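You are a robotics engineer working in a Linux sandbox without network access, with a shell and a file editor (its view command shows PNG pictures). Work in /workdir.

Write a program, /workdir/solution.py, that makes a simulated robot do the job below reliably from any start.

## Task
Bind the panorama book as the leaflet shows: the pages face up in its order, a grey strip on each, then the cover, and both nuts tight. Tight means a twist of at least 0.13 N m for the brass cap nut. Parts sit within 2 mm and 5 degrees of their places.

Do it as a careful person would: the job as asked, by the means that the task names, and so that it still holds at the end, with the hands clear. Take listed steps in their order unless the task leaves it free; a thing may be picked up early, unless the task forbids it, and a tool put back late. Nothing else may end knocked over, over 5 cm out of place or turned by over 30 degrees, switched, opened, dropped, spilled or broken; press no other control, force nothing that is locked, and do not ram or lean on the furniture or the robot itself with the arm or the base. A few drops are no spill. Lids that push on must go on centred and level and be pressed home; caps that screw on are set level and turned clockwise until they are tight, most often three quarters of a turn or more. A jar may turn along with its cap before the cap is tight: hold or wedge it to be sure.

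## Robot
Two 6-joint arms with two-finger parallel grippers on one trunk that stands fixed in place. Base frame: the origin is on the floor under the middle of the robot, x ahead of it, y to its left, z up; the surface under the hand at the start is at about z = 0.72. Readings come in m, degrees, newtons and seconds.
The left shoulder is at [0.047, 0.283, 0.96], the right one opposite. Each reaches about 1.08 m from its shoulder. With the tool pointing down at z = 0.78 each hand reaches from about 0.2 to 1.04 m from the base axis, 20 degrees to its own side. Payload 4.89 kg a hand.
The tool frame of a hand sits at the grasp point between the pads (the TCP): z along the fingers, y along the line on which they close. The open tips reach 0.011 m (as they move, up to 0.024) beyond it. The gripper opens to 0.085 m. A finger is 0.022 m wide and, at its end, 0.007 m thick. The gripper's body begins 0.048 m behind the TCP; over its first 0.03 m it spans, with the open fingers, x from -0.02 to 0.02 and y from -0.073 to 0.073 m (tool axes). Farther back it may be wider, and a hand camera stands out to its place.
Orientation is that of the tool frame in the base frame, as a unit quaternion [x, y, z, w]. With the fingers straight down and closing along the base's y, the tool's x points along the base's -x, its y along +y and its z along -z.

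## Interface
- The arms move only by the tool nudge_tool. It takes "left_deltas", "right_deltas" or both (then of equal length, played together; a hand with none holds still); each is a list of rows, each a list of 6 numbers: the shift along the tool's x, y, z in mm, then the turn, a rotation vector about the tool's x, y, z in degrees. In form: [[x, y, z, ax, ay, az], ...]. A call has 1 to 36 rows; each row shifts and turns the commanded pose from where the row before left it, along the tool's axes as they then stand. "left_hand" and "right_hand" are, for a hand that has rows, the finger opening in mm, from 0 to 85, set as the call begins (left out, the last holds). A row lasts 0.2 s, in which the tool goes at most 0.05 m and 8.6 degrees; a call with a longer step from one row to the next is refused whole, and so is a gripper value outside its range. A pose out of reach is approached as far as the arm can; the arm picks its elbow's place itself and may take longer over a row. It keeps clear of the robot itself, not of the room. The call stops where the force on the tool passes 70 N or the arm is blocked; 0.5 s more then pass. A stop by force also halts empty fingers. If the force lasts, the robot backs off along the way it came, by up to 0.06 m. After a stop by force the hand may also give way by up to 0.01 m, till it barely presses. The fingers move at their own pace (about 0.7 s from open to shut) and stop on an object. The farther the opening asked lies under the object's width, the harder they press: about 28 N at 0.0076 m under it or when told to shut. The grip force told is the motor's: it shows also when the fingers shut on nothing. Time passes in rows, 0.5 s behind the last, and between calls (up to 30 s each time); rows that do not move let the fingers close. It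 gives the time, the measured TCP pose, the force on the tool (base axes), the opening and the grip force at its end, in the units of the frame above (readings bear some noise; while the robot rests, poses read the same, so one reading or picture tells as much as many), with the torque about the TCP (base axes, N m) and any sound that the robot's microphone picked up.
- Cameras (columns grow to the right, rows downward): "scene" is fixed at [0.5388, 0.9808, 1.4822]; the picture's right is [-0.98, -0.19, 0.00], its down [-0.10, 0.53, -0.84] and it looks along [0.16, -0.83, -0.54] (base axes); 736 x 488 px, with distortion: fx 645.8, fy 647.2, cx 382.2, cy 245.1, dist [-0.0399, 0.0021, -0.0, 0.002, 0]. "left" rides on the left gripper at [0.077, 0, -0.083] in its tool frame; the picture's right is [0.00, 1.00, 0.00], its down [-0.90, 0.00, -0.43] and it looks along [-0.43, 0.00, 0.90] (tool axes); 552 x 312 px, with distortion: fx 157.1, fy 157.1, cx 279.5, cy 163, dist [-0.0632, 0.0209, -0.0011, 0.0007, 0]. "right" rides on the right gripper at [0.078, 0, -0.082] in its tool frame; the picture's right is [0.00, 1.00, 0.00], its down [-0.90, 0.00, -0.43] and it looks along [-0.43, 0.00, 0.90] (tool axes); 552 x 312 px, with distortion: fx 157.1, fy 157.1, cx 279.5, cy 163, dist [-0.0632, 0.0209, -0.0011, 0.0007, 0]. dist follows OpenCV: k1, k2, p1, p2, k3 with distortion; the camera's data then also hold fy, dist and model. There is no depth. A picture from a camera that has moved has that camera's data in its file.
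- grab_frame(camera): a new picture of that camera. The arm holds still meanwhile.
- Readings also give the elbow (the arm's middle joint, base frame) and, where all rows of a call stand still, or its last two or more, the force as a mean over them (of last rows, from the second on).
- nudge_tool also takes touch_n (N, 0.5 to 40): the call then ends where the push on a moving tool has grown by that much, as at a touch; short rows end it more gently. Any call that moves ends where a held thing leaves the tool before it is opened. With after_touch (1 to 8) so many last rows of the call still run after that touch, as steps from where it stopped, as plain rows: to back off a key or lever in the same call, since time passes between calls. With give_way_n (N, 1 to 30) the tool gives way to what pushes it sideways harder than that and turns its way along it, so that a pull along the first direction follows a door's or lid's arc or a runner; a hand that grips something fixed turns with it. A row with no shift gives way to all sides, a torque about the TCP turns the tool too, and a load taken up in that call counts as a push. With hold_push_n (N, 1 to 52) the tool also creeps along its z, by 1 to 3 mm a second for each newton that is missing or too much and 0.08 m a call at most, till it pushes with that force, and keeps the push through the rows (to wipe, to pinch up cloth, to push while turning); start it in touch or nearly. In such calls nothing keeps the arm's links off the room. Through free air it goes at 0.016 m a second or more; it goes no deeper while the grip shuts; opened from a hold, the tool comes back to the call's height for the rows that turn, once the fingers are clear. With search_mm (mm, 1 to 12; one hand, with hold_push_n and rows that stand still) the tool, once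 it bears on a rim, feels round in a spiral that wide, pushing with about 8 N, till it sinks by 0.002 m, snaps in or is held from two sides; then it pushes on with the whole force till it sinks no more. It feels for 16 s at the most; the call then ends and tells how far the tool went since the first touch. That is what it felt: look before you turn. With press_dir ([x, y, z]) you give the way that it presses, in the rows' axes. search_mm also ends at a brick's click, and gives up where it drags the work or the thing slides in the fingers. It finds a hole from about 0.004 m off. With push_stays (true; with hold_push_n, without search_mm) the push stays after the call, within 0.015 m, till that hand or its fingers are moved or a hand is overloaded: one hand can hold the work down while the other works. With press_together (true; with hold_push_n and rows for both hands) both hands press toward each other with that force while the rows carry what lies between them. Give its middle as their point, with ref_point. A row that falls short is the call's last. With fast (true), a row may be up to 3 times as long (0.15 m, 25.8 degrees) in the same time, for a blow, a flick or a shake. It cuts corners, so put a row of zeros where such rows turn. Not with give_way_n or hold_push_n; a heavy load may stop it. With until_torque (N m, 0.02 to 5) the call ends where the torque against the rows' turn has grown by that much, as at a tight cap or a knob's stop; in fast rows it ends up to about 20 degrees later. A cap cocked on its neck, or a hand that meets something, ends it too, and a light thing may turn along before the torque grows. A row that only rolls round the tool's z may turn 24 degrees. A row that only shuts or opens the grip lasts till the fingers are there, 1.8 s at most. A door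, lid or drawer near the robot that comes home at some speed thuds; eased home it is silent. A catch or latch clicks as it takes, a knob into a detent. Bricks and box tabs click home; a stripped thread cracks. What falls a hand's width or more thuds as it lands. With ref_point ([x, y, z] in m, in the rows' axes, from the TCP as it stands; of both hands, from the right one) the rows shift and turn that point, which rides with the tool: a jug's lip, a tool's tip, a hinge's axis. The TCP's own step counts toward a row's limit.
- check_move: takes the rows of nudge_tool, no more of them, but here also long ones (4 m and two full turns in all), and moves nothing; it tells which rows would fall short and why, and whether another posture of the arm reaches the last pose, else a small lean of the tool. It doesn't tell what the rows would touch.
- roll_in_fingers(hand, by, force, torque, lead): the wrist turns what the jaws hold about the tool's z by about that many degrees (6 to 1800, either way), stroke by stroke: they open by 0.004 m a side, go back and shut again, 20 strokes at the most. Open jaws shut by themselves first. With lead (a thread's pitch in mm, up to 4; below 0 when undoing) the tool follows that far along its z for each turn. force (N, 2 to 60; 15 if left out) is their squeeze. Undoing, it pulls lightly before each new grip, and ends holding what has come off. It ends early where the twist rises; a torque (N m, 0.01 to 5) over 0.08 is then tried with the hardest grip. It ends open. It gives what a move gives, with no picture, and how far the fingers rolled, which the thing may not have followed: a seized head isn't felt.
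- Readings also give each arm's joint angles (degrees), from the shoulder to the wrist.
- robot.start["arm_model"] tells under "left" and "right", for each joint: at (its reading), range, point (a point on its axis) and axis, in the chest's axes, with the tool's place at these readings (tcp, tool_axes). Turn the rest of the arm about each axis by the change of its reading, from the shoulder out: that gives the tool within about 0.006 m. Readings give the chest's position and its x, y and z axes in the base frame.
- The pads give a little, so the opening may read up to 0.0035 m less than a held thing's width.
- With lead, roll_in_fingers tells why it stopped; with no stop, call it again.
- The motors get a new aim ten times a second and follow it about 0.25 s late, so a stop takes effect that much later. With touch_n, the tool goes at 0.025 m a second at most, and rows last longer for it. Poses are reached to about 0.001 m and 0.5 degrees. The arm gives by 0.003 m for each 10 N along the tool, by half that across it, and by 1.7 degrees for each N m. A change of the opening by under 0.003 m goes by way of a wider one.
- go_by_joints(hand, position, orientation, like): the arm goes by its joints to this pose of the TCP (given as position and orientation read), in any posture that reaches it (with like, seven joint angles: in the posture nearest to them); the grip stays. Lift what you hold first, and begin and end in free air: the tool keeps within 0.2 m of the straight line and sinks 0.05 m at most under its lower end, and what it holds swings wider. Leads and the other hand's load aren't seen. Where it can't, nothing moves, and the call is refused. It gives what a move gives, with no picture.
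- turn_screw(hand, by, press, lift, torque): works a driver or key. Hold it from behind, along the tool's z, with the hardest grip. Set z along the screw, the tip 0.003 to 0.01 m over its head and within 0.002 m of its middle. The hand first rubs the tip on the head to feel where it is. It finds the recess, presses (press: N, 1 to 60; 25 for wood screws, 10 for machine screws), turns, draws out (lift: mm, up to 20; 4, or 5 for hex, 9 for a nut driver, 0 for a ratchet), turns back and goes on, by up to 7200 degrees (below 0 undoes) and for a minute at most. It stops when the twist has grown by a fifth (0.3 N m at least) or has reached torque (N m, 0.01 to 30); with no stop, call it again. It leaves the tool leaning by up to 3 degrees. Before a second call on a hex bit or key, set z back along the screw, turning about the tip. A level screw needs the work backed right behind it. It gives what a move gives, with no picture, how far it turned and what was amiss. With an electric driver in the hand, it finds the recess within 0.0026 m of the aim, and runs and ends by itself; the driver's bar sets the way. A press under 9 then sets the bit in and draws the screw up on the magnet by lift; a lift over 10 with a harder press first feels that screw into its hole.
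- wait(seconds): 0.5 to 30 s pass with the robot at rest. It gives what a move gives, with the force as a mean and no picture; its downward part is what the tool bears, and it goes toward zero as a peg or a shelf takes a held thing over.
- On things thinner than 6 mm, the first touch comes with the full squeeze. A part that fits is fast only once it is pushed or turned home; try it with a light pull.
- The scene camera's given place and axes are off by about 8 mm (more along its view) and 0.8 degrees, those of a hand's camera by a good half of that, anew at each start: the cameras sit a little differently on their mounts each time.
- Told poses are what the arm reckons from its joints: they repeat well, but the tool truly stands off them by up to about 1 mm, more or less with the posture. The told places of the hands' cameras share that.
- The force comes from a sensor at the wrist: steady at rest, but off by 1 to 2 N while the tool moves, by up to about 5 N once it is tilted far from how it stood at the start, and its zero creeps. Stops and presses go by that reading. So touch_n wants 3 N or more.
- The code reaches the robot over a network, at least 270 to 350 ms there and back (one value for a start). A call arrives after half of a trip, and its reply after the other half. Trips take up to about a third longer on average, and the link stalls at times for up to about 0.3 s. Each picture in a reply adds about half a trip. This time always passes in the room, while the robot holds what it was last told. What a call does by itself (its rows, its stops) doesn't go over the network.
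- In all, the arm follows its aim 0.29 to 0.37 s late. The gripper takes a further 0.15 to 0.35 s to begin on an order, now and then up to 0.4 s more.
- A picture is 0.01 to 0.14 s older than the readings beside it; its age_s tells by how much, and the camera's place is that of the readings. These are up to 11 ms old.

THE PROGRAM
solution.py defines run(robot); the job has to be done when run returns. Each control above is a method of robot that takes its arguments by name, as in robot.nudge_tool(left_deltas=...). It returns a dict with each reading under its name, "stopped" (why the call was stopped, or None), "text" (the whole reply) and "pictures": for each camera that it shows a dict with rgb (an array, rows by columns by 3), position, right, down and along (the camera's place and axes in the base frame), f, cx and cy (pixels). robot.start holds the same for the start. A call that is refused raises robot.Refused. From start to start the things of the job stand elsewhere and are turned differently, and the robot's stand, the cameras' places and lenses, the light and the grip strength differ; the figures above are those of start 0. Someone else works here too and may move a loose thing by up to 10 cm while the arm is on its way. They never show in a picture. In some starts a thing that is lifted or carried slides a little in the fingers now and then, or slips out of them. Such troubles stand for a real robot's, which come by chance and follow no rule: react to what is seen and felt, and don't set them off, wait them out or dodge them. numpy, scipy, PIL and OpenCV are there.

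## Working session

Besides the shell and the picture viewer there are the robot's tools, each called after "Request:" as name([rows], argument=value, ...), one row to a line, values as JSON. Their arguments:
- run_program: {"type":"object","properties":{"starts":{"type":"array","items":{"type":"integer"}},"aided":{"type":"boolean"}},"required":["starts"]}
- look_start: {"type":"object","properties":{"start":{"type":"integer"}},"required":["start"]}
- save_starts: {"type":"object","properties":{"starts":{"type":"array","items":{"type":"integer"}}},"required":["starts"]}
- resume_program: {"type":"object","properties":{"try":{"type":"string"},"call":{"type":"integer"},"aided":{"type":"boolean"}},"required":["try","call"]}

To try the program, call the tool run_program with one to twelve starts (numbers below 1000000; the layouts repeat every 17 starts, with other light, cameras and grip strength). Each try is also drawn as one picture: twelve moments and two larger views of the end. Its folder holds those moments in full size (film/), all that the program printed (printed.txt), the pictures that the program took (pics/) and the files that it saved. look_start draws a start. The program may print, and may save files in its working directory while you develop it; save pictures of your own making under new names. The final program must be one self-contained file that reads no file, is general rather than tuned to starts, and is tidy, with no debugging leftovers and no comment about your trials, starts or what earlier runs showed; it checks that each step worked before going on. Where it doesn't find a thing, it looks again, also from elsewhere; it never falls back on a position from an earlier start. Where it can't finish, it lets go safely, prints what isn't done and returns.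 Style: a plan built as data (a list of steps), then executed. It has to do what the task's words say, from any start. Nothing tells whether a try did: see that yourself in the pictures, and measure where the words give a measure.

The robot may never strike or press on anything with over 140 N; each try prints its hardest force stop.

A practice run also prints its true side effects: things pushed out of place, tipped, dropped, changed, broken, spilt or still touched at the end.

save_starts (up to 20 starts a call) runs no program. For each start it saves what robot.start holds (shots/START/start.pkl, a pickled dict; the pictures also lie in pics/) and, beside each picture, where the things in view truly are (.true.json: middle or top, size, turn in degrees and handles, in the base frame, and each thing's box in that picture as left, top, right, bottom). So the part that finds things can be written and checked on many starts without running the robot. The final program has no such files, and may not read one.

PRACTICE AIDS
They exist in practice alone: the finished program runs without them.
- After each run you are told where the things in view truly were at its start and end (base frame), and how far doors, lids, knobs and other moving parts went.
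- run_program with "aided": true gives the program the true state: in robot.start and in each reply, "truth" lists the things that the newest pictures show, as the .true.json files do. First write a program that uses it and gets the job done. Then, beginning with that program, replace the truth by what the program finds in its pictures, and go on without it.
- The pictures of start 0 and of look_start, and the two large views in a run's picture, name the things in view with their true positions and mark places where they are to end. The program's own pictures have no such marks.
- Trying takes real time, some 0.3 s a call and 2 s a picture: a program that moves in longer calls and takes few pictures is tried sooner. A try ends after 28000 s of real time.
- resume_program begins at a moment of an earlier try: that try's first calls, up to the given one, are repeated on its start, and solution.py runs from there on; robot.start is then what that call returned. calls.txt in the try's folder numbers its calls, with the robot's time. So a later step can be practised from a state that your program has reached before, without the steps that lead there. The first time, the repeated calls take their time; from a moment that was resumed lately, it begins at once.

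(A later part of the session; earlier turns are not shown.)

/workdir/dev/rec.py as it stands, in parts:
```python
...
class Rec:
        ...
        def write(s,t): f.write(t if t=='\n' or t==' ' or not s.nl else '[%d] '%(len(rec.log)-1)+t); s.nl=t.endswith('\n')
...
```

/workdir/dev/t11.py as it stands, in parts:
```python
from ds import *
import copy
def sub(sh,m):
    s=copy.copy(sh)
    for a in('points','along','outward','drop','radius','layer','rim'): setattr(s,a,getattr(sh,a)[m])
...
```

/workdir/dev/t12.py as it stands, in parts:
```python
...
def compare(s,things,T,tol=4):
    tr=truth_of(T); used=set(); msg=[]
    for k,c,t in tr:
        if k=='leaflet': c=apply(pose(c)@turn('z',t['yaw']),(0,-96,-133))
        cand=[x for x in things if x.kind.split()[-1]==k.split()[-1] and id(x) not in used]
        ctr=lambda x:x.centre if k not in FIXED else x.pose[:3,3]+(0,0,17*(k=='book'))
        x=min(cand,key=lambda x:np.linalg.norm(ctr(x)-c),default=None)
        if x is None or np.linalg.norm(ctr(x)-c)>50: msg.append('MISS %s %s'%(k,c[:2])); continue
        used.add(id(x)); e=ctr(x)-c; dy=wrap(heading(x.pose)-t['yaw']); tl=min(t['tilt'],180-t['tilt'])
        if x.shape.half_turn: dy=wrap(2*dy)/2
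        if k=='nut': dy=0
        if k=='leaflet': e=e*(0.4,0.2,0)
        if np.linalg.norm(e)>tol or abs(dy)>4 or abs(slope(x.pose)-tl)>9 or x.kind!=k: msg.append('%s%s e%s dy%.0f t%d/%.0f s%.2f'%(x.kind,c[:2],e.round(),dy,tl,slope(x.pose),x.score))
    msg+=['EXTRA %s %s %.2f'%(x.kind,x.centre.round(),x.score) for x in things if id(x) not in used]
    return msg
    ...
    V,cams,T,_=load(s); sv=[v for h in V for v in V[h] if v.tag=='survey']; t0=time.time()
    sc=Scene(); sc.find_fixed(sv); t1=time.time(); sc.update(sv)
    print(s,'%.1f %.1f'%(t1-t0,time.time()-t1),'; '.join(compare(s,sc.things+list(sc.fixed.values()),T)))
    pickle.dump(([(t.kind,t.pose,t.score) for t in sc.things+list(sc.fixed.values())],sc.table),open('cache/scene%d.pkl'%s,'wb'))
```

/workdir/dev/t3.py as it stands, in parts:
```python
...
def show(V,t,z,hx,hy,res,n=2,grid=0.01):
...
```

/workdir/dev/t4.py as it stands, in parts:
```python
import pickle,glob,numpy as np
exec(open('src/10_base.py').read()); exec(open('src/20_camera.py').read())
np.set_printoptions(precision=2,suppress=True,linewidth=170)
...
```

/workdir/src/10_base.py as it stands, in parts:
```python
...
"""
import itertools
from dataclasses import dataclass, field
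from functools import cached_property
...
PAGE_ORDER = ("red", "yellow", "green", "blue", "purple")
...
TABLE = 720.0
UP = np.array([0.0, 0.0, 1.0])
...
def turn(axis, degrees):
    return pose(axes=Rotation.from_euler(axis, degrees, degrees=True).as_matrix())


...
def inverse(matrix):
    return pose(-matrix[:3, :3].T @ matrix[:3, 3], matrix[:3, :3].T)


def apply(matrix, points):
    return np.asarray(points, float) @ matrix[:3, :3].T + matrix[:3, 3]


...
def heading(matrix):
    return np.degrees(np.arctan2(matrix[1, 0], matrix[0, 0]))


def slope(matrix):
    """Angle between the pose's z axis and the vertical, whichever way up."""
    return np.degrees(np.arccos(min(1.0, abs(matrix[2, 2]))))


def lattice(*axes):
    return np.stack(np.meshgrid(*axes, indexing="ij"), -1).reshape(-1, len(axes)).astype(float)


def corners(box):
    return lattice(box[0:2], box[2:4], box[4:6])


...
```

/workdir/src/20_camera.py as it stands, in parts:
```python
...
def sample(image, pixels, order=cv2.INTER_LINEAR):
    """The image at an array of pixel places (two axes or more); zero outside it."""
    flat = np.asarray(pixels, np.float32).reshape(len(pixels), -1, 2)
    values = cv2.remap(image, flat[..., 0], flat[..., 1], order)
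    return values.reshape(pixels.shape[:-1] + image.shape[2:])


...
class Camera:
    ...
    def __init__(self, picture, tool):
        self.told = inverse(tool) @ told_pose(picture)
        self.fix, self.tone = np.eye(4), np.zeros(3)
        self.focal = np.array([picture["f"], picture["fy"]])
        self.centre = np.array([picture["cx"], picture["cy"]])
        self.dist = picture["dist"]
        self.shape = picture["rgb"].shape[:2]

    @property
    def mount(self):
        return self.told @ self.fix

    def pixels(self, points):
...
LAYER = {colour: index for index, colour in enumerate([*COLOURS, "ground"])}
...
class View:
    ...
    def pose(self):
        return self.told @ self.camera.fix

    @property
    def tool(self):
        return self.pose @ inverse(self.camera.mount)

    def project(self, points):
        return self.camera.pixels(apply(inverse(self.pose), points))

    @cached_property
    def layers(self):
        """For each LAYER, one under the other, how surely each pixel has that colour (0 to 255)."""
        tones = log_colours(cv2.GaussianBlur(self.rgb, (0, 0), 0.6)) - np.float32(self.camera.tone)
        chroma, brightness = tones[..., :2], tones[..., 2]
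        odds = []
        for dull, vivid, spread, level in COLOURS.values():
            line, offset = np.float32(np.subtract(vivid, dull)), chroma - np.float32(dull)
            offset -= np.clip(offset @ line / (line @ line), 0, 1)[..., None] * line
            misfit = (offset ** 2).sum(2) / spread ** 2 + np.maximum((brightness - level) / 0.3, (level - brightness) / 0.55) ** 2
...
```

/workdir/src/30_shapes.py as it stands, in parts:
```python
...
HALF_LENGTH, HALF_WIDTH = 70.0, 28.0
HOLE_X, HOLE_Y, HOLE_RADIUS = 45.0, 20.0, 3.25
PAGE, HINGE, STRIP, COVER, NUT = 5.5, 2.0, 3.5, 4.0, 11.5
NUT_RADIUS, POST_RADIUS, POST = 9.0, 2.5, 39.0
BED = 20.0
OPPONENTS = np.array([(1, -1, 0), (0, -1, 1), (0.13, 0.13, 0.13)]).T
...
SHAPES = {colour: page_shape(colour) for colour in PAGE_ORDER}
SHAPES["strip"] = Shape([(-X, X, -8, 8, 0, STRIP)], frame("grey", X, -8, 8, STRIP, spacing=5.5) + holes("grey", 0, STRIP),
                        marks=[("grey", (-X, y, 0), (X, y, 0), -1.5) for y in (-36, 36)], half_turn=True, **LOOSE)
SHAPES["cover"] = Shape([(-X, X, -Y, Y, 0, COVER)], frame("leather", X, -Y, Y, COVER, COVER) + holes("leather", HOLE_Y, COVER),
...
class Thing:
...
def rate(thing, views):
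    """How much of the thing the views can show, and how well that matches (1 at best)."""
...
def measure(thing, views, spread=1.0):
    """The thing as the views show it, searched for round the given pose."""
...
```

```bash
cd /workdir; python3 - <<'E'
s=open('src/20_camera.py').read()
s=s.replace('''        self.shape = picture["rgb"].shape[:2]
''','''        self.shape = picture["rgb"].shape[:2]
        grid = lattice(range(self.shape[0]), range(self.shape[1]))[:, ::-1].reshape(*self.shape, 2)
        self.rays = np.dstack([(grid - self.centre) / self.focal, np.ones(self.shape)])
        for _ in range(12):
            self.rays[..., :2] -= 0.7 * (self.pixels(self.rays) - grid) / self.focal
''')
s=s.replace('''    @cached_property
    def layers(self):''','''    def shows(self, place, box):
        """Which pixels look into a box that is given in the frame `place`."""
        frame = inverse(place) @ self.pose
        near, far = 0.0, np.inf
        for axis in range(3):
            pace = np.float32(self.camera.rays @ frame[axis, :3] + 1e-9)
            first, second = ((bound - frame[axis, 3]) / pace for bound in box[2 * axis:2 * axis + 2])
            near, far = np.maximum(near, np.minimum(first, second)), np.minimum(far, np.maximum(first, second))
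        return near < far

    def without(self, pixels):
        """The same view, with these pixels left out of account."""
        view = copy.copy(self)
        view.layers, view.clear = self.layers, self.clear * ~pixels
        return view

    @cached_property
    def layers(self):''')
open('src/20_camera.py','w').write(s)
s=open('src/10_base.py').read()
s=s.replace("import itertools\n","import copy\nimport itertools\n")
open('src/10_base.py','w').write(s)
s=open('src/30_shapes.py').read()
s=s.replace('''marks=[("grey", (-X, y, 0), (X, y, 0), -1.5) for y in (-36, 36)], half_turn''','''marks=[("grey", (x, -0.5, STRIP), (x, 0.5, STRIP), -0.2) for x in (-HOLE_X, HOLE_X)], half_turn''')
open('src/30_shapes.py','w').write(s)
E
cat > src/35_scene.py <<'E'


def measure_anew(guess, views):
    """As measure, but also trying what the guess is easily mistaken for."""
    def likelihood(candidate):
        return candidate.score - 0.002 * slope(candidate.pose) + 0.12 * (candidate.kind == "rest")

    thing = measure(guess, views)
    kind, rivals = thing.kind, []
    if kind in ("cover", "book") or (kind in PAGE_ORDER and thing.score < 0.6):
        rivals.append(Thing(kind, thing.pose @ turn("z", 180)))
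    if kind in RESTS:
        rivals += [Thing(other, thing.pose @ pose((0, y, 0))) for other in RESTS for y in (-10, 10) if other != kind]
    if thing.score < 0.75 and thing.shape.play[3]:
        level = pose(thing.pose[:3, 3] + UP * 3) @ turn("z", heading(thing.pose))
        rivals += [Thing(kind, level @ turn("x", roll)) for roll in (-50, -22, 22, 50)]
        rivals += [Thing(kind, thing.pose @ pose((x, 0, 0))) for x in ((-30, -15, 0, 15, 30) if kind == "strip" else (0,))]
    return max([thing] + [measure(rival, views) for rival in rivals], key=likelihood)


class Chart:
    """What the views show, laid out on level planes over the table, one map for each colour."""

    CELL, MARGIN, BORDER = 2.0, 280.0, 115

    def __init__(self, views):
        places = np.array([view.pose[:2, 3] for view in views])
        self.views, self.planes = views, {}
        self.origin = places.min(0) - self.MARGIN
        self.size = np.ceil((np.ptp(places, axis=0) + 2 * self.MARGIN) / self.CELL).astype(int)
        self.cells = self.origin + self.CELL * lattice(*map(range, self.size)).reshape(*self.size, 2)
        self.open = np.ones(self.size, np.uint8)

    def pixels(self, points):
        return ((points[..., :2] - self.origin) / self.CELL)[..., ::-1]

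    def plane(self, height):
        if height not in self.planes:
            maps, total = np.zeros((len(LAYER), *self.size), np.float32), np.zeros(self.size, np.float32)
            for view in self.views:
                corner = ((view.pose[:2, 3] - self.MARGIN - self.origin) / self.CELL).astype(int)
                window = tuple(slice(c, c + int(2 * self.MARGIN / self.CELL)) for c in corner)
                cells = self.cells[window]
                pixels = view.project(np.dstack([cells, np.full(cells.shape[:2], height)])).astype(np.float32)
                slant = np.linalg.norm(cells - view.pose[:2, 3], axis=2) / (view.pose[2, 3] - height)
                weight = (sample(view.clear, pixels) * np.exp(-3 * slant ** 2)).astype(np.float32)
                total[window] += weight
                for layer, colour in zip(maps, np.split(view.layers, len(LAYER))):
                    layer[window] += weight * sample(colour, pixels)
            self.planes[height] = maps / (255 * (total + 1e-3))
        return self.planes[height] * self.open

    def close(self, thing):
        """Takes the thing's patch out of the maps."""
        cv2.fillConvexPoly(self.open, cv2.convexHull(self.pixels(footprint(thing, 2)).round().astype(np.int32)), 0)

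    def table(self):
        """A map of as much of the table as the views show: how far inside its edge each cell lies."""
        ground = cv2.blur(self.plane(TABLE)[LAYER["ground"]], (3, 3)) > 0.6
        ground = cv2.morphologyEx(ground.astype(np.uint8), cv2.MORPH_OPEN, np.ones((9, 9), np.uint8))
        parts = cv2.findContours(cv2.dilate(ground, np.ones((41, 41), np.uint8)), cv2.RETR_EXTERNAL, cv2.CHAIN_APPROX_NONE)[0]
        ground &= cv2.fillPoly(np.zeros_like(ground), [max(parts, key=cv2.contourArea)], 1)
        top = cv2.fillConvexPoly(np.zeros_like(ground), cv2.convexHull(cv2.findNonZero(ground)), 1)
        return cv2.distanceTransform(top, cv2.DIST_L2, 3) * self.CELL

    def best_guess(self, kind):
        """The level pose at which a kind of thing matches the maps best."""
        shape, best = SHAPES[kind], Thing(kind, np.eye(4))
        width = np.ptp(shape.points, axis=0)[:2].min()
        stride = 1 if kind in ("strip", "nut") else 3 if kind in RESTS else 2
        yaws = {"nut": (0,), "leaflet": range(-120, -59, 2)}.get(kind, range(0, 180 if shape.half_turn else 360, 4))
        for level in shape.levels:
            maps = self.plane(TABLE + min((0, 5, 13, 22), key=lambda z: abs(z - level - np.median(shape.spots[:, 2]))))
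            around = cv2.blur(maps[shape.layer[0]], (int(width / self.CELL) + 3,) * 2)[::stride, ::stride]
            seeds = np.argwhere(around > min(0.6 * around.max(), 0.4)) * stride
            if around.max() < 0.06:
                continue
            maps = np.pad(maps, ((0, 0), (0, self.BORDER), (0, self.BORDER)))
            steps = np.array([maps.shape[2], 1])
            for yaw, narrowing in itertools.product(yaws, (1, 0.75) if kind in PAGE_ORDER and level else (1,)):
                offsets = (apply(turn("z", yaw), shape.spots * (1, narrowing, 1))[:, :2] / self.CELL).round().astype(int)
                spots = offsets @ steps + shape.spot_layer * maps[0].size
                scores = maps.ravel()[(seeds @ steps)[:, None] + spots] @ np.float32(shape.spot_weight)
                if scores.max() > best.score:
                    place = pose(np.r_[self.cells[tuple(seeds[scores.argmax()])], TABLE + level]) @ turn("z", yaw)
                    best = Thing(kind, place, scores.max())
        return best


def footprint(thing, margin=0.0):
    points = thing.shape.corners
    return apply(thing.pose, points + margin * np.sign(points - points.mean(0)) * (1, 1, 0))


def overlap(thing, other):
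    """The share of a thing's rim that lies over or under the other thing."""
    points = apply(inverse(other.pose) @ thing.pose, thing.shape.spots[thing.shape.inside])[:, :2]
    box = other.shape.corners[:, :2]
    return np.mean(np.all((points > box.min(0)) & (points < box.max(0)), 1))


# Kinds that are searched for together, how many of them at most, and the match that is enough.
SEARCH = (((*PAGE_ORDER, "cover"), 6, 0.5), (("strip",), 6, 0.25), (("nut",), 3, 0.4), (RESTS, 4, 0.35))
HIDING = {"book": (np.eye(4), (-HALF_LENGTH, HALF_LENGTH, -HALF_WIDTH, HALF_WIDTH, 0, POST + 4)),
          "leaflet": (turn("x", -25), (-225, 225, -5, 10, -5, 310))}


class Scene:
    """The things on the table, as last seen."""

    def __init__(self, views):
        self.things, self.fixed, self.bound = [], {}, []
        self.overview = Chart(views)
        self.table = self.overview.table()
        for kind in HIDING.keys().__reversed__():
            shown = self.masked(views)
            chart, found = Chart(shown), []
            for _ in range(2):
                guess = chart.best_guess(kind)
                if guess.score > 0.3:
                    found.append(measure_anew(guess, shown))
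                    chart.close(guess)
            if any(thing.score > 0.45 for thing in found):
                self.fixed[kind] = max(found, key=lambda thing: thing.score)

    def of_kind(self, kind):
        return [thing for thing in self.things if thing.kind == kind]

    def inside_table(self, points):
        return sample(self.table, self.overview.pixels(points))

    def masked(self, views):
        """The views, less what lies off the table and what the book or the leaflet hides."""
        masked = []
        for view in views:
            rays = view.camera.rays @ view.pose[:3, :3].T
            ground = view.pose[:3, 3] + rays * (view.pose[2, 3] - TABLE) / np.maximum(-rays[..., 2:], 1e-3)
            hidden = self.inside_table(ground) < 3
            for kind, thing in self.fixed.items():
                hidden |= view.shows(thing.pose @ HIDING[kind][0], HIDING[kind][1])
            masked.append(view.without(hidden))
        return masked

    def update(self, views):
        """Checks the known things against the views and adds what else they show."""
        views = self.masked(views)
        chart, things = Chart(views), []
        for kinds, count, enough in SEARCH:
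            sure, doubtful, unseen = [], [], []
            for thing in (thing for thing in self.things if thing.kind in kinds):
                shown, score = rate(thing, views)
                if shown < 0.6:
                    unseen.append(thing)
                elif score > (0.7 * thing.score if thing.kind in RESTS else 0.68):
                    sure.append(thing)
                elif score > 0.6 * enough:
                    doubtful.append(measure(thing, views, 0.5))
            for thing in sure + unseen:
                chart.close(thing)
            sure += self.search(chart, kinds, count - len(sure), enough, sure + unseen, [thing.kind for thing in sure])
            for thing in [thing for thing in doubtful if thing.score > 0.8 * enough] + unseen:
                if not any(overlap(thing, other) > 0.5 if kinds[0] not in PAGE_ORDER else other.kind == thing.kind for other in sure):
                    sure.append(thing)
                    chart.close(thing)
            things += sure
        self.things = things

    def search(self, chart, kinds, count, enough, known, settled):
        """Up to `count` more things of these kinds, the best matches first."""
        single = kinds[0] in PAGE_ORDER
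        guesses = {kind: chart.best_guess(kind) for kind in kinds if not (single and kind in settled + self.bound)}
        found = []
        for _ in range(count + 3):
            guess = max(guesses.values(), key=lambda thing: thing.score, default=None)
            if guess is None or guess.score < 0.15 or len(found) >= count:
                break
            thing = measure_anew(guess, chart.views)
            if thing.score > enough and all(overlap(thing, other) < 0.6 for other in known + found):
                found.append(thing)
                chart.close(thing)
                if single:
                    del guesses[thing.kind]
            elif single:
                del guesses[guess.kind]
                continue
            else:
                chart.close(guess)
            guesses = {kind: chart.best_guess(kind) if overlap(old, guess) > 0.1 or not single else old
                       for kind, old in guesses.items()}
        return found
E
sed -i 's/^BED = 20.0/BED = 20.0\nRESTS = ("rest", "short rest")/' src/30_shapes.py; sed -i 's/HIDING.keys().__reversed__()/("leaflet", "book")/' src/35_scene.py
cd dev; sed -i 's/sc=Scene(); sc.find_fixed(sv)/sc=Scene(sv)/; s/k not in FIXED/k not in HIDING/; s/,sc.table),open/,None),open/' t12.py; python3 t12.py
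```

```text
0 2.3 5.4 MISS strip [940. 146.]
1 2.2 7.9 nut[ 909. -123.] e[-4. -2. -0.] dy0 t0/0 s0.75
2 3.5 8.5 MISS strip [685. -84.]
3 4.6 10.0 strip[ 628. -165.] e[ 0. -1. -2.] dy-1 t43/30 s0.60
4 2.9 8.2 MISS strip [ 723. -137.]
5 2.4 12.7 strip[ 797. -159.] e[ 1.  0. -2.] dy-0 t44/34 s0.46; leaflet[1053. -200.] e[1. 7. 0.] dy0 t0/0 s0.71; EXTRA strip [1010.  -67.  715.] 0.49; EXTRA rest [909. 532. 728.] 0.61
6 3.3 9.9 MISS strip [781. -56.]; EXTRA nut [923.  52. 734.] 0.71
7 3.0 11.4 red[925. 170.] e[-1.  1.  5.] dy1 t0/1 s0.94; purple[810. 163.] e[-1.  0.  4.] dy1 t8/8 s0.94; short rest[ 761. -246.] e[10. -0.  0.] dy-0 t0/0 s0.83; rest[689.  17.] e[ 1. -9.  0.] dy-0 t0/0 s0.66
8 3.2 8.8 MISS strip [667. 149.]; MISS strip [711. -96.]; EXTRA nut [973.   4. 734.] 0.65
9 2.1 6.2 EXTRA nut [950.  22. 734.] 0.60
10 2.1 10.5 EXTRA nut [ 931. -315.  734.] 0.52
11 3.4 9.7 strip[962.  43.] e[ 2.  0. -4.] dy0 t0/0 s0.70
12 2.5 9.8 leaflet[992. -93.] e[ 1. -5.  0.] dy-0 t0/0 s0.85
13 2.6 8.8 strip[640.  24.] e[-42.  10.   1.] dy0 t6/6 s0.75; MISS strip [631. -62.]; strip[ 718. -445.] e[-4. -6. -3.] dy0 t13/9 s0.74; EXTRA strip [ 569. -103.  745.] 0.45
14 1.9 7.3 leaflet[983.37  61.37] e[2. 4. 0.] dy-0 t0/0 s0.87
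15 2.6 9.7 MISS rest [ 741. -294.]
16 3.1 10.5 MISS strip [ 670. -167.]; leaflet[1022.13 -113.02] e[1. 4. 0.] dy0 t0/0 s0.74; EXTRA strip [1099. -313.  731.] 0.34; EXTRA nut [952.  -2. 734.] 0.48
```

```bash
cd /workdir; ls; wc -l src/*.py dev/*.py; cat src/10_base.py src/40_arm.py
```

```text
dev
pics
runs
shots
solution.py
src
start0
v
  109 src/10_base.py
  247 src/20_camera.py
  234 src/30_shapes.py
  190 src/35_scene.py
  106 src/40_arm.py
   27 dev/collect.py
   49 dev/ds.py
   28 dev/exp_base.py
   28 dev/rec.py
   13 dev/sheet.py
    6 dev/t1.py
   33 dev/t10.py
   21 dev/t11.py
   23 dev/t12.py
    9 dev/t13.py
    8 dev/t14.py
   36 dev/t2.py
   21 dev/t3.py
   20 dev/t4.py
   15 dev/t5.py
   50 dev/t6.py
    5 dev/t7.py
   15 dev/t8.py
   15 dev/t9.py
   74 dev/v0.py
 1382 total
"""Binds the panorama book: five pages with a strip on each, the cover, two cap nuts.

The hand cameras are calibrated on the spot, the loose parts are found by colour and measured by
fitting their edges, and each step of PLAN is then picked, threaded on the posts and checked.
Lengths are in mm and poses are 4 x 4 matrices in the base frame unless said otherwise.
"""
import copy
import itertools
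from dataclasses import dataclass, field
from functools import cached_property

import cv2
import numpy as np
from scipy.optimize import least_squares
from scipy.spatial.transform import Rotation

PAGE_ORDER = ("red", "yellow", "green", "blue", "purple")
PLAN = ([{"do": "thread", "part": part} for page in PAGE_ORDER for part in (page, "strip")]
        + [{"do": "thread", "part": "cover"},
           {"do": "screw", "part": "nut", "post": 0},
           {"do": "screw", "part": "nut", "post": 1}])

TABLE = 720.0
UP = np.array([0.0, 0.0, 1.0])


class Trouble(Exception):
    """A step did not work out as it should."""


# ---------------------------------------------------------------------------------- geometry

def pose(position=(0, 0, 0), axes=None):
    matrix = np.eye(4)
    matrix[:3, 3] = position
    if axes is not None:
        matrix[:3, :3] = axes
    return matrix


def turn(axis, degrees):
    return pose(axes=Rotation.from_euler(axis, degrees, degrees=True).as_matrix())


def twist(vector):
    """The pose for a shift and a rotation vector (radians)."""
    return pose(vector[:3], Rotation.from_rotvec(vector[3:6]).as_matrix())


def untwist(matrix):
    return np.r_[matrix[:3, 3], Rotation.from_matrix(matrix[:3, :3]).as_rotvec()]


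def inverse(matrix):
    return pose(-matrix[:3, :3].T @ matrix[:3, 3], matrix[:3, :3].T)


def apply(matrix, points):
    return np.asarray(points, float) @ matrix[:3, :3].T + matrix[:3, 3]


def shifted(matrix, shift):
    return pose(shift) @ matrix


def unit(vectors):
    return vectors / np.maximum(np.linalg.norm(vectors, axis=-1, keepdims=True), 1e-12)


def wrap(degrees):
    return (degrees + 180.0) % 360.0 - 180.0


def heading(matrix):
    return np.degrees(np.arctan2(matrix[1, 0], matrix[0, 0]))


def slope(matrix):
    """Angle between the pose's z axis and the vertical, whichever way up."""
    return np.degrees(np.arccos(min(1.0, abs(matrix[2, 2]))))


def lattice(*axes):
    return np.stack(np.meshgrid(*axes, indexing="ij"), -1).reshape(-1, len(axes)).astype(float)


def corners(box):
    return lattice(box[0:2], box[2:4], box[4:6])


FINGERS_DOWN = turn("y", 180)


def tool_pose(position, yaw, lean=(0.0, 0.0)):
    """Fingers down, turned by yaw, then leant by a level rotation vector (radians)."""
    return twist(np.r_[position, lean, 0.0]) @ turn("z", yaw) @ FINGERS_DOWN


def yaw_and_lean(tool):
    axis = np.cross(-UP, tool[:3, 2])
    lean = unit(axis) * np.arccos(np.clip(-tool[2, 2], -1, 1))
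    return heading(twist(np.r_[0, 0, 0, -lean]) @ tool @ FINGERS_DOWN), lean[:2]


def tip_reach(opening):
    """How far the finger tips stand beyond the TCP; they swing forward as they close."""
    return float(np.interp(opening, (0, 16, 26, 40, 48, 56, 63, 70, 78, 85),
                           (24.0, 24.3, 23.8, 22.5, 21.3, 19.8, 18.2, 16.3, 13.6, 10.8)))

# -------------------------------------------------------------------------------------- arms

STILL = [0.0] * 6
WRIST_LIMIT = 168.0


class Arm:
    """One arm with its gripper and camera. `aim` follows the pose that the arm is told."""

    def __init__(self, robot, side):
        self.robot, self.side, self.reading = robot, side, robot.start
        model = robot.start["arm_model"][side]
        joints = (np.array(model["point"]) + robot.start["chest position"]) * 1000
        across = np.array(model["axis"][1])
        links = np.diff(joints[2:5], axis=0)
        self.base = joints[0]
        self.span = np.linalg.norm(links - np.outer(links @ across, across), axis=1).sum()
        self.offset = (joints[5] - joints[0]) @ across
        self.wrist_link = abs((joints[6] - joints[5]) @ model["axis"][5])
        self.hand_length = np.linalg.norm((np.array(model["tcp"]) - model["point"][6]) * 1000) + self.wrist_link
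        self.aim = self.measured()
        self.camera = Camera(robot.start["pictures"][side], self.aim)

    def measured(self):
        axes = Rotation.from_quat(self.reading[self.side + "_orientation"]).as_matrix()
        return pose(np.array(self.reading[self.side + "_position"]) * 1000, axes)

    @property
    def opening(self):
        return self.reading[self.side + "_gripper_width"] * 1000

    @property
    def force(self):
        return np.array(self.reading.get(self.side + "_mean force", self.reading[self.side + "_wrist_force"]))

    def posture(self, tool):
        """Spare reach, turn of the last joint, bearing of the arm and the two wrist centres."""
        along = tool[:3, 2]
        outer = tool[:3, 3] - self.hand_length * along
        ray = (outer - self.base)[:2]
        bearing = np.arctan2(ray[1], ray[0]) - np.arcsin(self.offset / np.linalg.norm(ray))
        ahead = np.array([np.cos(bearing), np.sin(bearing), 0.0])
        across = np.array([-ahead[1], ahead[0], 0.0])
        link = unit(np.array([-along[2] * across[1], along[2] * across[0],
                              along[0] * across[1] - along[1] * across[0]]))
        inner = outer - self.wrist_link * link
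        spare = self.span - np.hypot((inner - self.base) @ ahead, inner[2] - self.base[2])
        roll = np.degrees(np.arctan2(-link @ tool[:3, 1], -link @ tool[:3, 0]))
        return spare, roll, np.degrees(bearing), inner, outer

    def reaches(self, tool, spare=3.0):
        room, roll = self.posture(tool)[:2]
        return room >= spare and abs(roll) <= WRIST_LIMIT

    def outward(self, point):
        return unit(np.r_[(point - self.base)[:2], 0.0])

    def drawn_in(self, tool, spare=3.0):
        """The pose, moved toward the shoulder as far as it takes to be within reach."""
        for _ in range(4):
            lack = spare - self.posture(tool)[0]
            if lack > 0:
                tool = shifted(tool, -lack * self.outward(tool[:3, 3]))
        return tool

    def between(self, start, end, step, angle):
        """Poses from start to end; the wrist turns the way that its joint allows."""
        ends = []
        for tool in (start, end):
            yaw, lean = yaw_and_lean(tool)
            _, roll, bearing = self.posture(tool)[:3]
            ends.append(np.r_[tool[:3, 3], roll + bearing + wrap(yaw - roll - bearing), lean])
        change = ends[1] - ends[0]
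        swing = np.hypot(change[3], np.degrees(np.linalg.norm(change[4:])))
        count = max(1, int(np.ceil(max(np.linalg.norm(change[:3]) / step, swing / angle))))
        states = (ends[0] + change * i / count for i in range(1, count))
        return [self.drawn_in(tool_pose(s[:3], s[3], s[4:]), 1.0) for s in states] + [end]

    def move(self, *targets, opening=None, step=44.0, touch=None, still=1):
        """Goes through the targets. Returns why the arm stopped short, or None."""
        path = [self.aim]
        for target in targets:
            path += self.between(path[-1], target, step, 7.5)
        path += [path[-1]] * (0 if touch else still)
        while len(path) > 1:
            part, path = path[:37], path[36:]
            steps = [untwist(inverse(a) @ b) for a, b in zip(part, part[1:])]
            options = {self.side + "_deltas": [np.r_[s[:3], np.degrees(s[3:])].tolist() for s in steps]}
            if opening is not None:
                options[self.side + "_hand"] = float(opening)
            if touch:
                options["touch_n"] = touch
            self.reading = self.robot.nudge_tool(**options)
            self.aim = part[-1]
            if self.reading["stopped"] or np.linalg.norm((self.measured() - self.aim)[:3, 3]) > 8:
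                self.aim = self.measured()
                return self.reading["stopped"] or "fell short"
        return None

    def grip(self, opening):
        self.move(opening=opening)

    def look(self):
        picture = self.robot.grab_frame(camera=self.side)["pictures"][self.side]
        return View(picture, self.camera, self.opening, self.measured()[:3, 3])
```

```bash
cd /workdir; cat src/20_camera.py
```

```text
# ----------------------------------------------------------------------------------- cameras

def told_pose(picture):
    axes = Rotation.from_matrix(np.c_[picture["right"], picture["down"], picture["along"]])
    return pose(np.array(picture["position"]) * 1000, axes.as_matrix())


def sample(image, pixels, order=cv2.INTER_LINEAR):
    """The image at an array of pixel places (two axes or more); zero outside it."""
    flat = np.asarray(pixels, np.float32).reshape(len(pixels), -1, 2)
    values = cv2.remap(image, flat[..., 0], flat[..., 1], order)
    return values.reshape(pixels.shape[:-1] + image.shape[2:])


def peak(curves):
    """Place of each curve's maximum, to a fraction of a step."""
    rows = np.arange(len(curves))
    best = np.clip(curves.argmax(1), 1, curves.shape[1] - 2)
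    left, middle, right = (curves[rows, best + k] for k in (-1, 0, 1))
    return best + np.clip(0.5 * (left - right) / np.minimum(left - 2 * middle + right, -1e-9), -1, 1)


def tamed(misfits):
    """Misfits rescaled so that the large ones count little in a sum of squares."""
    return np.sign(misfits) * np.sqrt(np.log1p(misfits ** 2))


class Camera:
    """A hand camera. `told` is its place on the tool as told; `fix` takes that to the true one."""

    def __init__(self, picture, tool):
        self.told = inverse(tool) @ told_pose(picture)
        self.fix, self.tone = np.eye(4), np.zeros(3)
        self.focal = np.array([picture["f"], picture["fy"]])
        self.centre = np.array([picture["cx"], picture["cy"]])
        self.dist = picture["dist"]
        self.shape = picture["rgb"].shape[:2]
        grid = lattice(range(self.shape[0]), range(self.shape[1]))[:, ::-1].reshape(*self.shape, 2)
        self.rays = np.dstack([(grid - self.centre) / self.focal, np.ones(self.shape)])
        for _ in range(12):
            self.rays[..., :2] -= 0.7 * (self.pixels(self.rays) - grid) / self.focal

    @property
    def mount(self):
        return self.told @ self.fix

    def pixels(self, points):
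        """Where points, given in the camera's own frame, appear."""
        k1, k2, p1, p2, k3 = self.dist
        depth = np.maximum(points[..., 2], 1.0)
        x, y = points[..., 0] / depth, points[..., 1] / depth
        r = np.minimum(x * x + y * y, 9.0)
        gain = 1 + r * (k1 + r * (k2 + r * k3))
        return self.centre + self.focal * np.stack([x * gain + 2 * p1 * x * y + p2 * (r + 2 * x * x),
                                                    y * gain + 2 * p2 * x * y + p1 * (r + 2 * y * y)], -1)

    def clear_of_gripper(self, opening):
        """1 where the picture shows the room, 0 where it shows the gripper."""
        clear = np.ones(self.shape, np.uint8)
        tip, half = tip_reach(opening), opening / 2
        shapes = [corners((-20, 20, -42, 42, -80, -62))]
        for side in (-1, 1):
            shapes.append(corners((-11.5, 11.5, half - 0.3, half + 9, tip - 40, tip + 0.5)) * (1, side, 1))
            shapes.append(np.r_[corners((-15, 15, half + 3, half + 20, tip - 45, tip - 24)),
                                corners((-20, 20, 8, 66, -72, -60))] * (1, side, 1))
        for shape in shapes:
            outline = self.pixels(apply(inverse(self.mount), shape))
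            cv2.fillConvexPoly(clear, cv2.convexHull(outline.round().astype(np.int32)), 0)
        clear[[0, -1]] = clear[:, [0, -1]] = 0
        return cv2.erode(clear, np.ones((3, 3), np.uint8)).astype(np.float32)

    def finger_edges(self, views, reach):
        """Points on the edges of the open fingers, where the pictures show them, and the normals."""
        image = np.median([view.rgb.mean(2) for view in views], 0).astype(np.float32)
        half = np.mean([view.opening for view in views]) / 2
        tip = tip_reach(2 * half)
        edges = [edge for y in (-half, half) for edge in (
            ((7, y, tip), (-7, y, tip), (0, 0, 1)), ((-11, y, tip - 6), (-11, y, tip - 34), (-1, 0, 0)))]
        points = np.vstack([np.linspace(a, b, 8) for a, b, _ in edges])
        along = np.repeat([unit(np.subtract(b, a)) for a, b, _ in edges], 8, 0)
        outward = np.repeat([out for _, _, out in edges], 8, 0)
        places, normals = edge_normals(lambda p: self.pixels(apply(inverse(self.mount), p)), points, along, outward)
        steps = np.arange(-reach - 1, reach + 1.01, 0.25)
        profiles = sample(image, places[:, None] + steps[:, None] * normals[:, None], cv2.INTER_CUBIC)
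        found = steps[2] + 0.25 * peak(profiles[:, 4:] - profiles[:, :-4])
        return points, places + found[:, None] * normals, normals

    def calibrate(self, views):
        """Finds the camera's true place from spots that two pictures share and from the fingers."""
        told = np.array([view.told for view in views])
        terms = np.vstack([np.c_[axes[:3, :3] @ self.told[:3, :3].T, np.eye(3)[:, :2]] for axes in told])
        spans = np.hstack([view.told[:3, 3] - view.reading for view in views])
        self.told = pose(np.linalg.lstsq(terms, spans, rcond=None)[0][:3], self.told[:3, :3])
        state = np.zeros(6)
        for reach in (9, 4, 2):
            if reach > 2:
                first, second, rays, partners = shared_spots(views)
            points, places, normals = self.finger_edges(views, reach)

            def misfit(x):
                poses = told @ twist(x)
                skew = unit(np.cross(np.einsum("nij,nj->ni", poses[first, :3, :3], rays),
                                     np.einsum("nij,nj->ni", poses[second, :3, :3], partners)))
                gaps = np.sum(skew * (poses[first, :3, 3] - poses[second, :3, 3]), 1)
                fingers = np.sum((self.pixels(apply(inverse(self.told @ twist(x)), points)) - places) * normals, 1)
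                return np.r_[tamed(gaps / 0.3) * np.sqrt(60 / len(gaps)), tamed(fingers / (0.25 * reach)) * 2,
                             x / (12, 12, 12, 0.02, 0.02, 0.02)]

            state = least_squares(misfit, state, x_scale=(1, 1, 1, 0.005, 0.005, 0.005)).x
            self.fix = twist(state)
        for view in views:
            view.clear = self.clear_of_gripper(view.opening)
        self.tone = table_tone(views)


def edge_normals(project, points, along, outward):
    """Pixels of points on edges, and the edges' outward normals in the picture."""
    places = project(points)
    normals = unit(project(points + 0.1 * along) - places)[:, ::-1] * (1, -1)
    return places, normals * np.sign(np.sum(normals * (project(points + 0.1 * outward) - places), 1))[:, None]


def shared_spots(views):
    """Marked spots of the table that pairs of views both show: the two views, and a ray in each."""
    centre = np.mean([view.pose[:3, 3] for view in views], 0)
    size = 600
    origin = np.array([centre[0] - size / 2, centre[1] - size / 2, TABLE + 15])
    ground = (origin + lattice(range(size), range(size), [0])).reshape(size, size, 3)
    maps, masks = [], []
    for view in views:
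        pixels = view.project(ground)
        maps.append(sample(view.rgb.mean(2), pixels, cv2.INTER_CUBIC))
        near = np.linalg.norm(ground[..., :2] - view.pose[:2, 3], axis=-1) < 200
        mask = (sample(view.clear, pixels) > 0.99) & near & (pixels[..., 1] < 230)
        masks.append(cv2.erode(mask.astype(np.uint8), np.ones((15, 15), np.uint8)))
    pairs = []
    for i, j in itertools.permutations(range(len(views)), 2):
        both = masks[i] & masks[j]
        if both.sum() < 3000:
            continue
        a, b = (np.clip(maps[k] * 100 / maps[k][both > 0].mean(), 0, 255).astype(np.uint8) for k in (i, j))
        spots = cv2.goodFeaturesToTrack(a, 40, 0.03, 8, mask=both, blockSize=5)
        if spots is None:
            continue
        there, found, _ = cv2.calcOpticalFlowPyrLK(a, b, spots, None, winSize=(11, 11), maxLevel=2)
        back, again, _ = cv2.calcOpticalFlowPyrLK(b, a, there, None, winSize=(11, 11), maxLevel=2)
        for k in np.flatnonzero(found[:, 0] & again[:, 0] & (np.linalg.norm(back - spots, axis=2)[:, 0] < 0.3)):
            pairs.append([i, j] + [apply(inverse(views[n].pose), origin + (spot[k, 0, 1], spot[k, 0, 0], 0))
                                   for n, spot in ((i, spots), (j, there))])
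    if len(pairs) < 30:
        raise Trouble("the pictures share too little to calibrate the camera")
    return [np.array(column) for column in zip(*pairs)]


# Each colour runs from a dull to a vivid shade of (log red/green, log blue/green), has a spread
# round that line, and a log brightness. All are taken relative to the table top.
COLOURS = {
    "table": ((-0.05, 0.08), (0.06, -0.10), 0.025, -0.05),
    "wood": ((-0.08, -0.02), (0.02, -0.24), 0.025, 0.35),
    "white": ((-0.22, 0.18), (-0.18, 0.10), 0.035, 0.75),
    "grey": ((-0.20, 0.20), (-0.26, 0.28), 0.040, -0.05),
    "leather": ((0.24, 0.02), (0.44, -0.27), 0.050, -0.10),
    "red": ((0.60, 0.14), (1.00, 0.12), 0.090, -0.10),
    "yellow": ((-0.03, -0.46), (-0.01, -1.20), 0.070, 0.25),
    "green": ((-0.55, -0.13), (-1.05, -0.38), 0.090, -0.10),
    "blue": ((-0.46, 0.62), (-0.75, 0.82), 0.070, 0.00),
    "purple": ((0.06, 0.65), (0.23, 1.03), 0.080, 0.10),
}
LAYER = {colour: index for index, colour in enumerate([*COLOURS, "ground"])}


def log_colours(rgb):
    red, green, blue = np.moveaxis(np.log(rgb + 4), -1, 0)
    return np.stack([red - green, blue - green, (red + green + blue) / 3], -1)


def table_tone(views):
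    """The colour that most of the table under the views has."""
    tones = []
    for view in views:
        pixels = view.project(lattice(*(np.arange(-150, 151, 10) + c for c in view.pose[:2, 3]), [TABLE]))[None]
        tones.append(log_colours(sample(view.rgb, pixels)[sample(view.clear, pixels) > 0.99]))
    tones = np.vstack(tones)
    tones = tones[(np.abs(tones[:, 0] - 0.28) < 0.18) & (np.abs(tones[:, 1] + 0.28) < 0.22)]
    if len(tones) < 100:
        raise Trouble("the table is not in view")
    tone = np.median(tones, 0)
    for _ in range(3):
        tone = np.median(tones[(tones[:, 2] < tone[2] + 0.2) & (tones[:, 2] > tone[2] - 0.4)
                               & (tones[:, 0] + tones[:, 1] > tone[0] + tone[1] - 0.06)], 0)
    return tone


class View:
    """One picture of a hand camera."""

    def __init__(self, picture, camera, opening, reading):
        self.camera, self.opening, self.reading = camera, opening, reading
        self.told = told_pose(picture)
        self.rgb = picture["rgb"].astype(np.float32)
        self.clear = camera.clear_of_gripper(opening)

    @property
    def pose(self):
        return self.told @ self.camera.fix

    @property
    def tool(self):
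        return self.pose @ inverse(self.camera.mount)

    def project(self, points):
        return self.camera.pixels(apply(inverse(self.pose), points))

    def shows(self, place, box):
        """Which pixels look into a box that is given in the frame `place`."""
        frame = inverse(place) @ self.pose
        near, far = 0.0, np.inf
        for axis in range(3):
            pace = np.float32(self.camera.rays @ frame[axis, :3] + 1e-9)
            first, second = ((bound - frame[axis, 3]) / pace for bound in box[2 * axis:2 * axis + 2])
            near, far = np.maximum(near, np.minimum(first, second)), np.minimum(far, np.maximum(first, second))
        return near < far

    def without(self, pixels):
        """The same view, with these pixels left out of account."""
        view = copy.copy(self)
        view.layers, view.clear = self.layers, self.clear * ~pixels
        return view

    @cached_property
    def layers(self):
        """For each LAYER, one under the other, how surely each pixel has that colour (0 to 255)."""
        tones = log_colours(cv2.GaussianBlur(self.rgb, (0, 0), 0.6)) - np.float32(self.camera.tone)
        chroma, brightness = tones[..., :2], tones[..., 2]
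        odds = []
        for dull, vivid, spread, level in COLOURS.values():
            line, offset = np.float32(np.subtract(vivid, dull)), chroma - np.float32(dull)
            offset -= np.clip(offset @ line / (line @ line), 0, 1)[..., None] * line
            misfit = (offset ** 2).sum(2) / spread ** 2 + np.maximum((brightness - level) / 0.3, (level - brightness) / 0.55) ** 2
            odds.append((1 + misfit / 8) ** -4)
        total = sum(odds) + 1e-3 + 0.05 * (brightness < -1)
        return np.vstack([(255 * layer / total).astype(np.uint8) for layer in odds + [odds[0] + odds[1]]])

    def colour_at(self, pixels, layer):
        rows = np.clip(pixels[..., 1], 0, len(self.rgb) - 1) + len(self.rgb) * layer
        return sample(self.layers, np.stack([pixels[..., 0], rows], -1)) / 255
```

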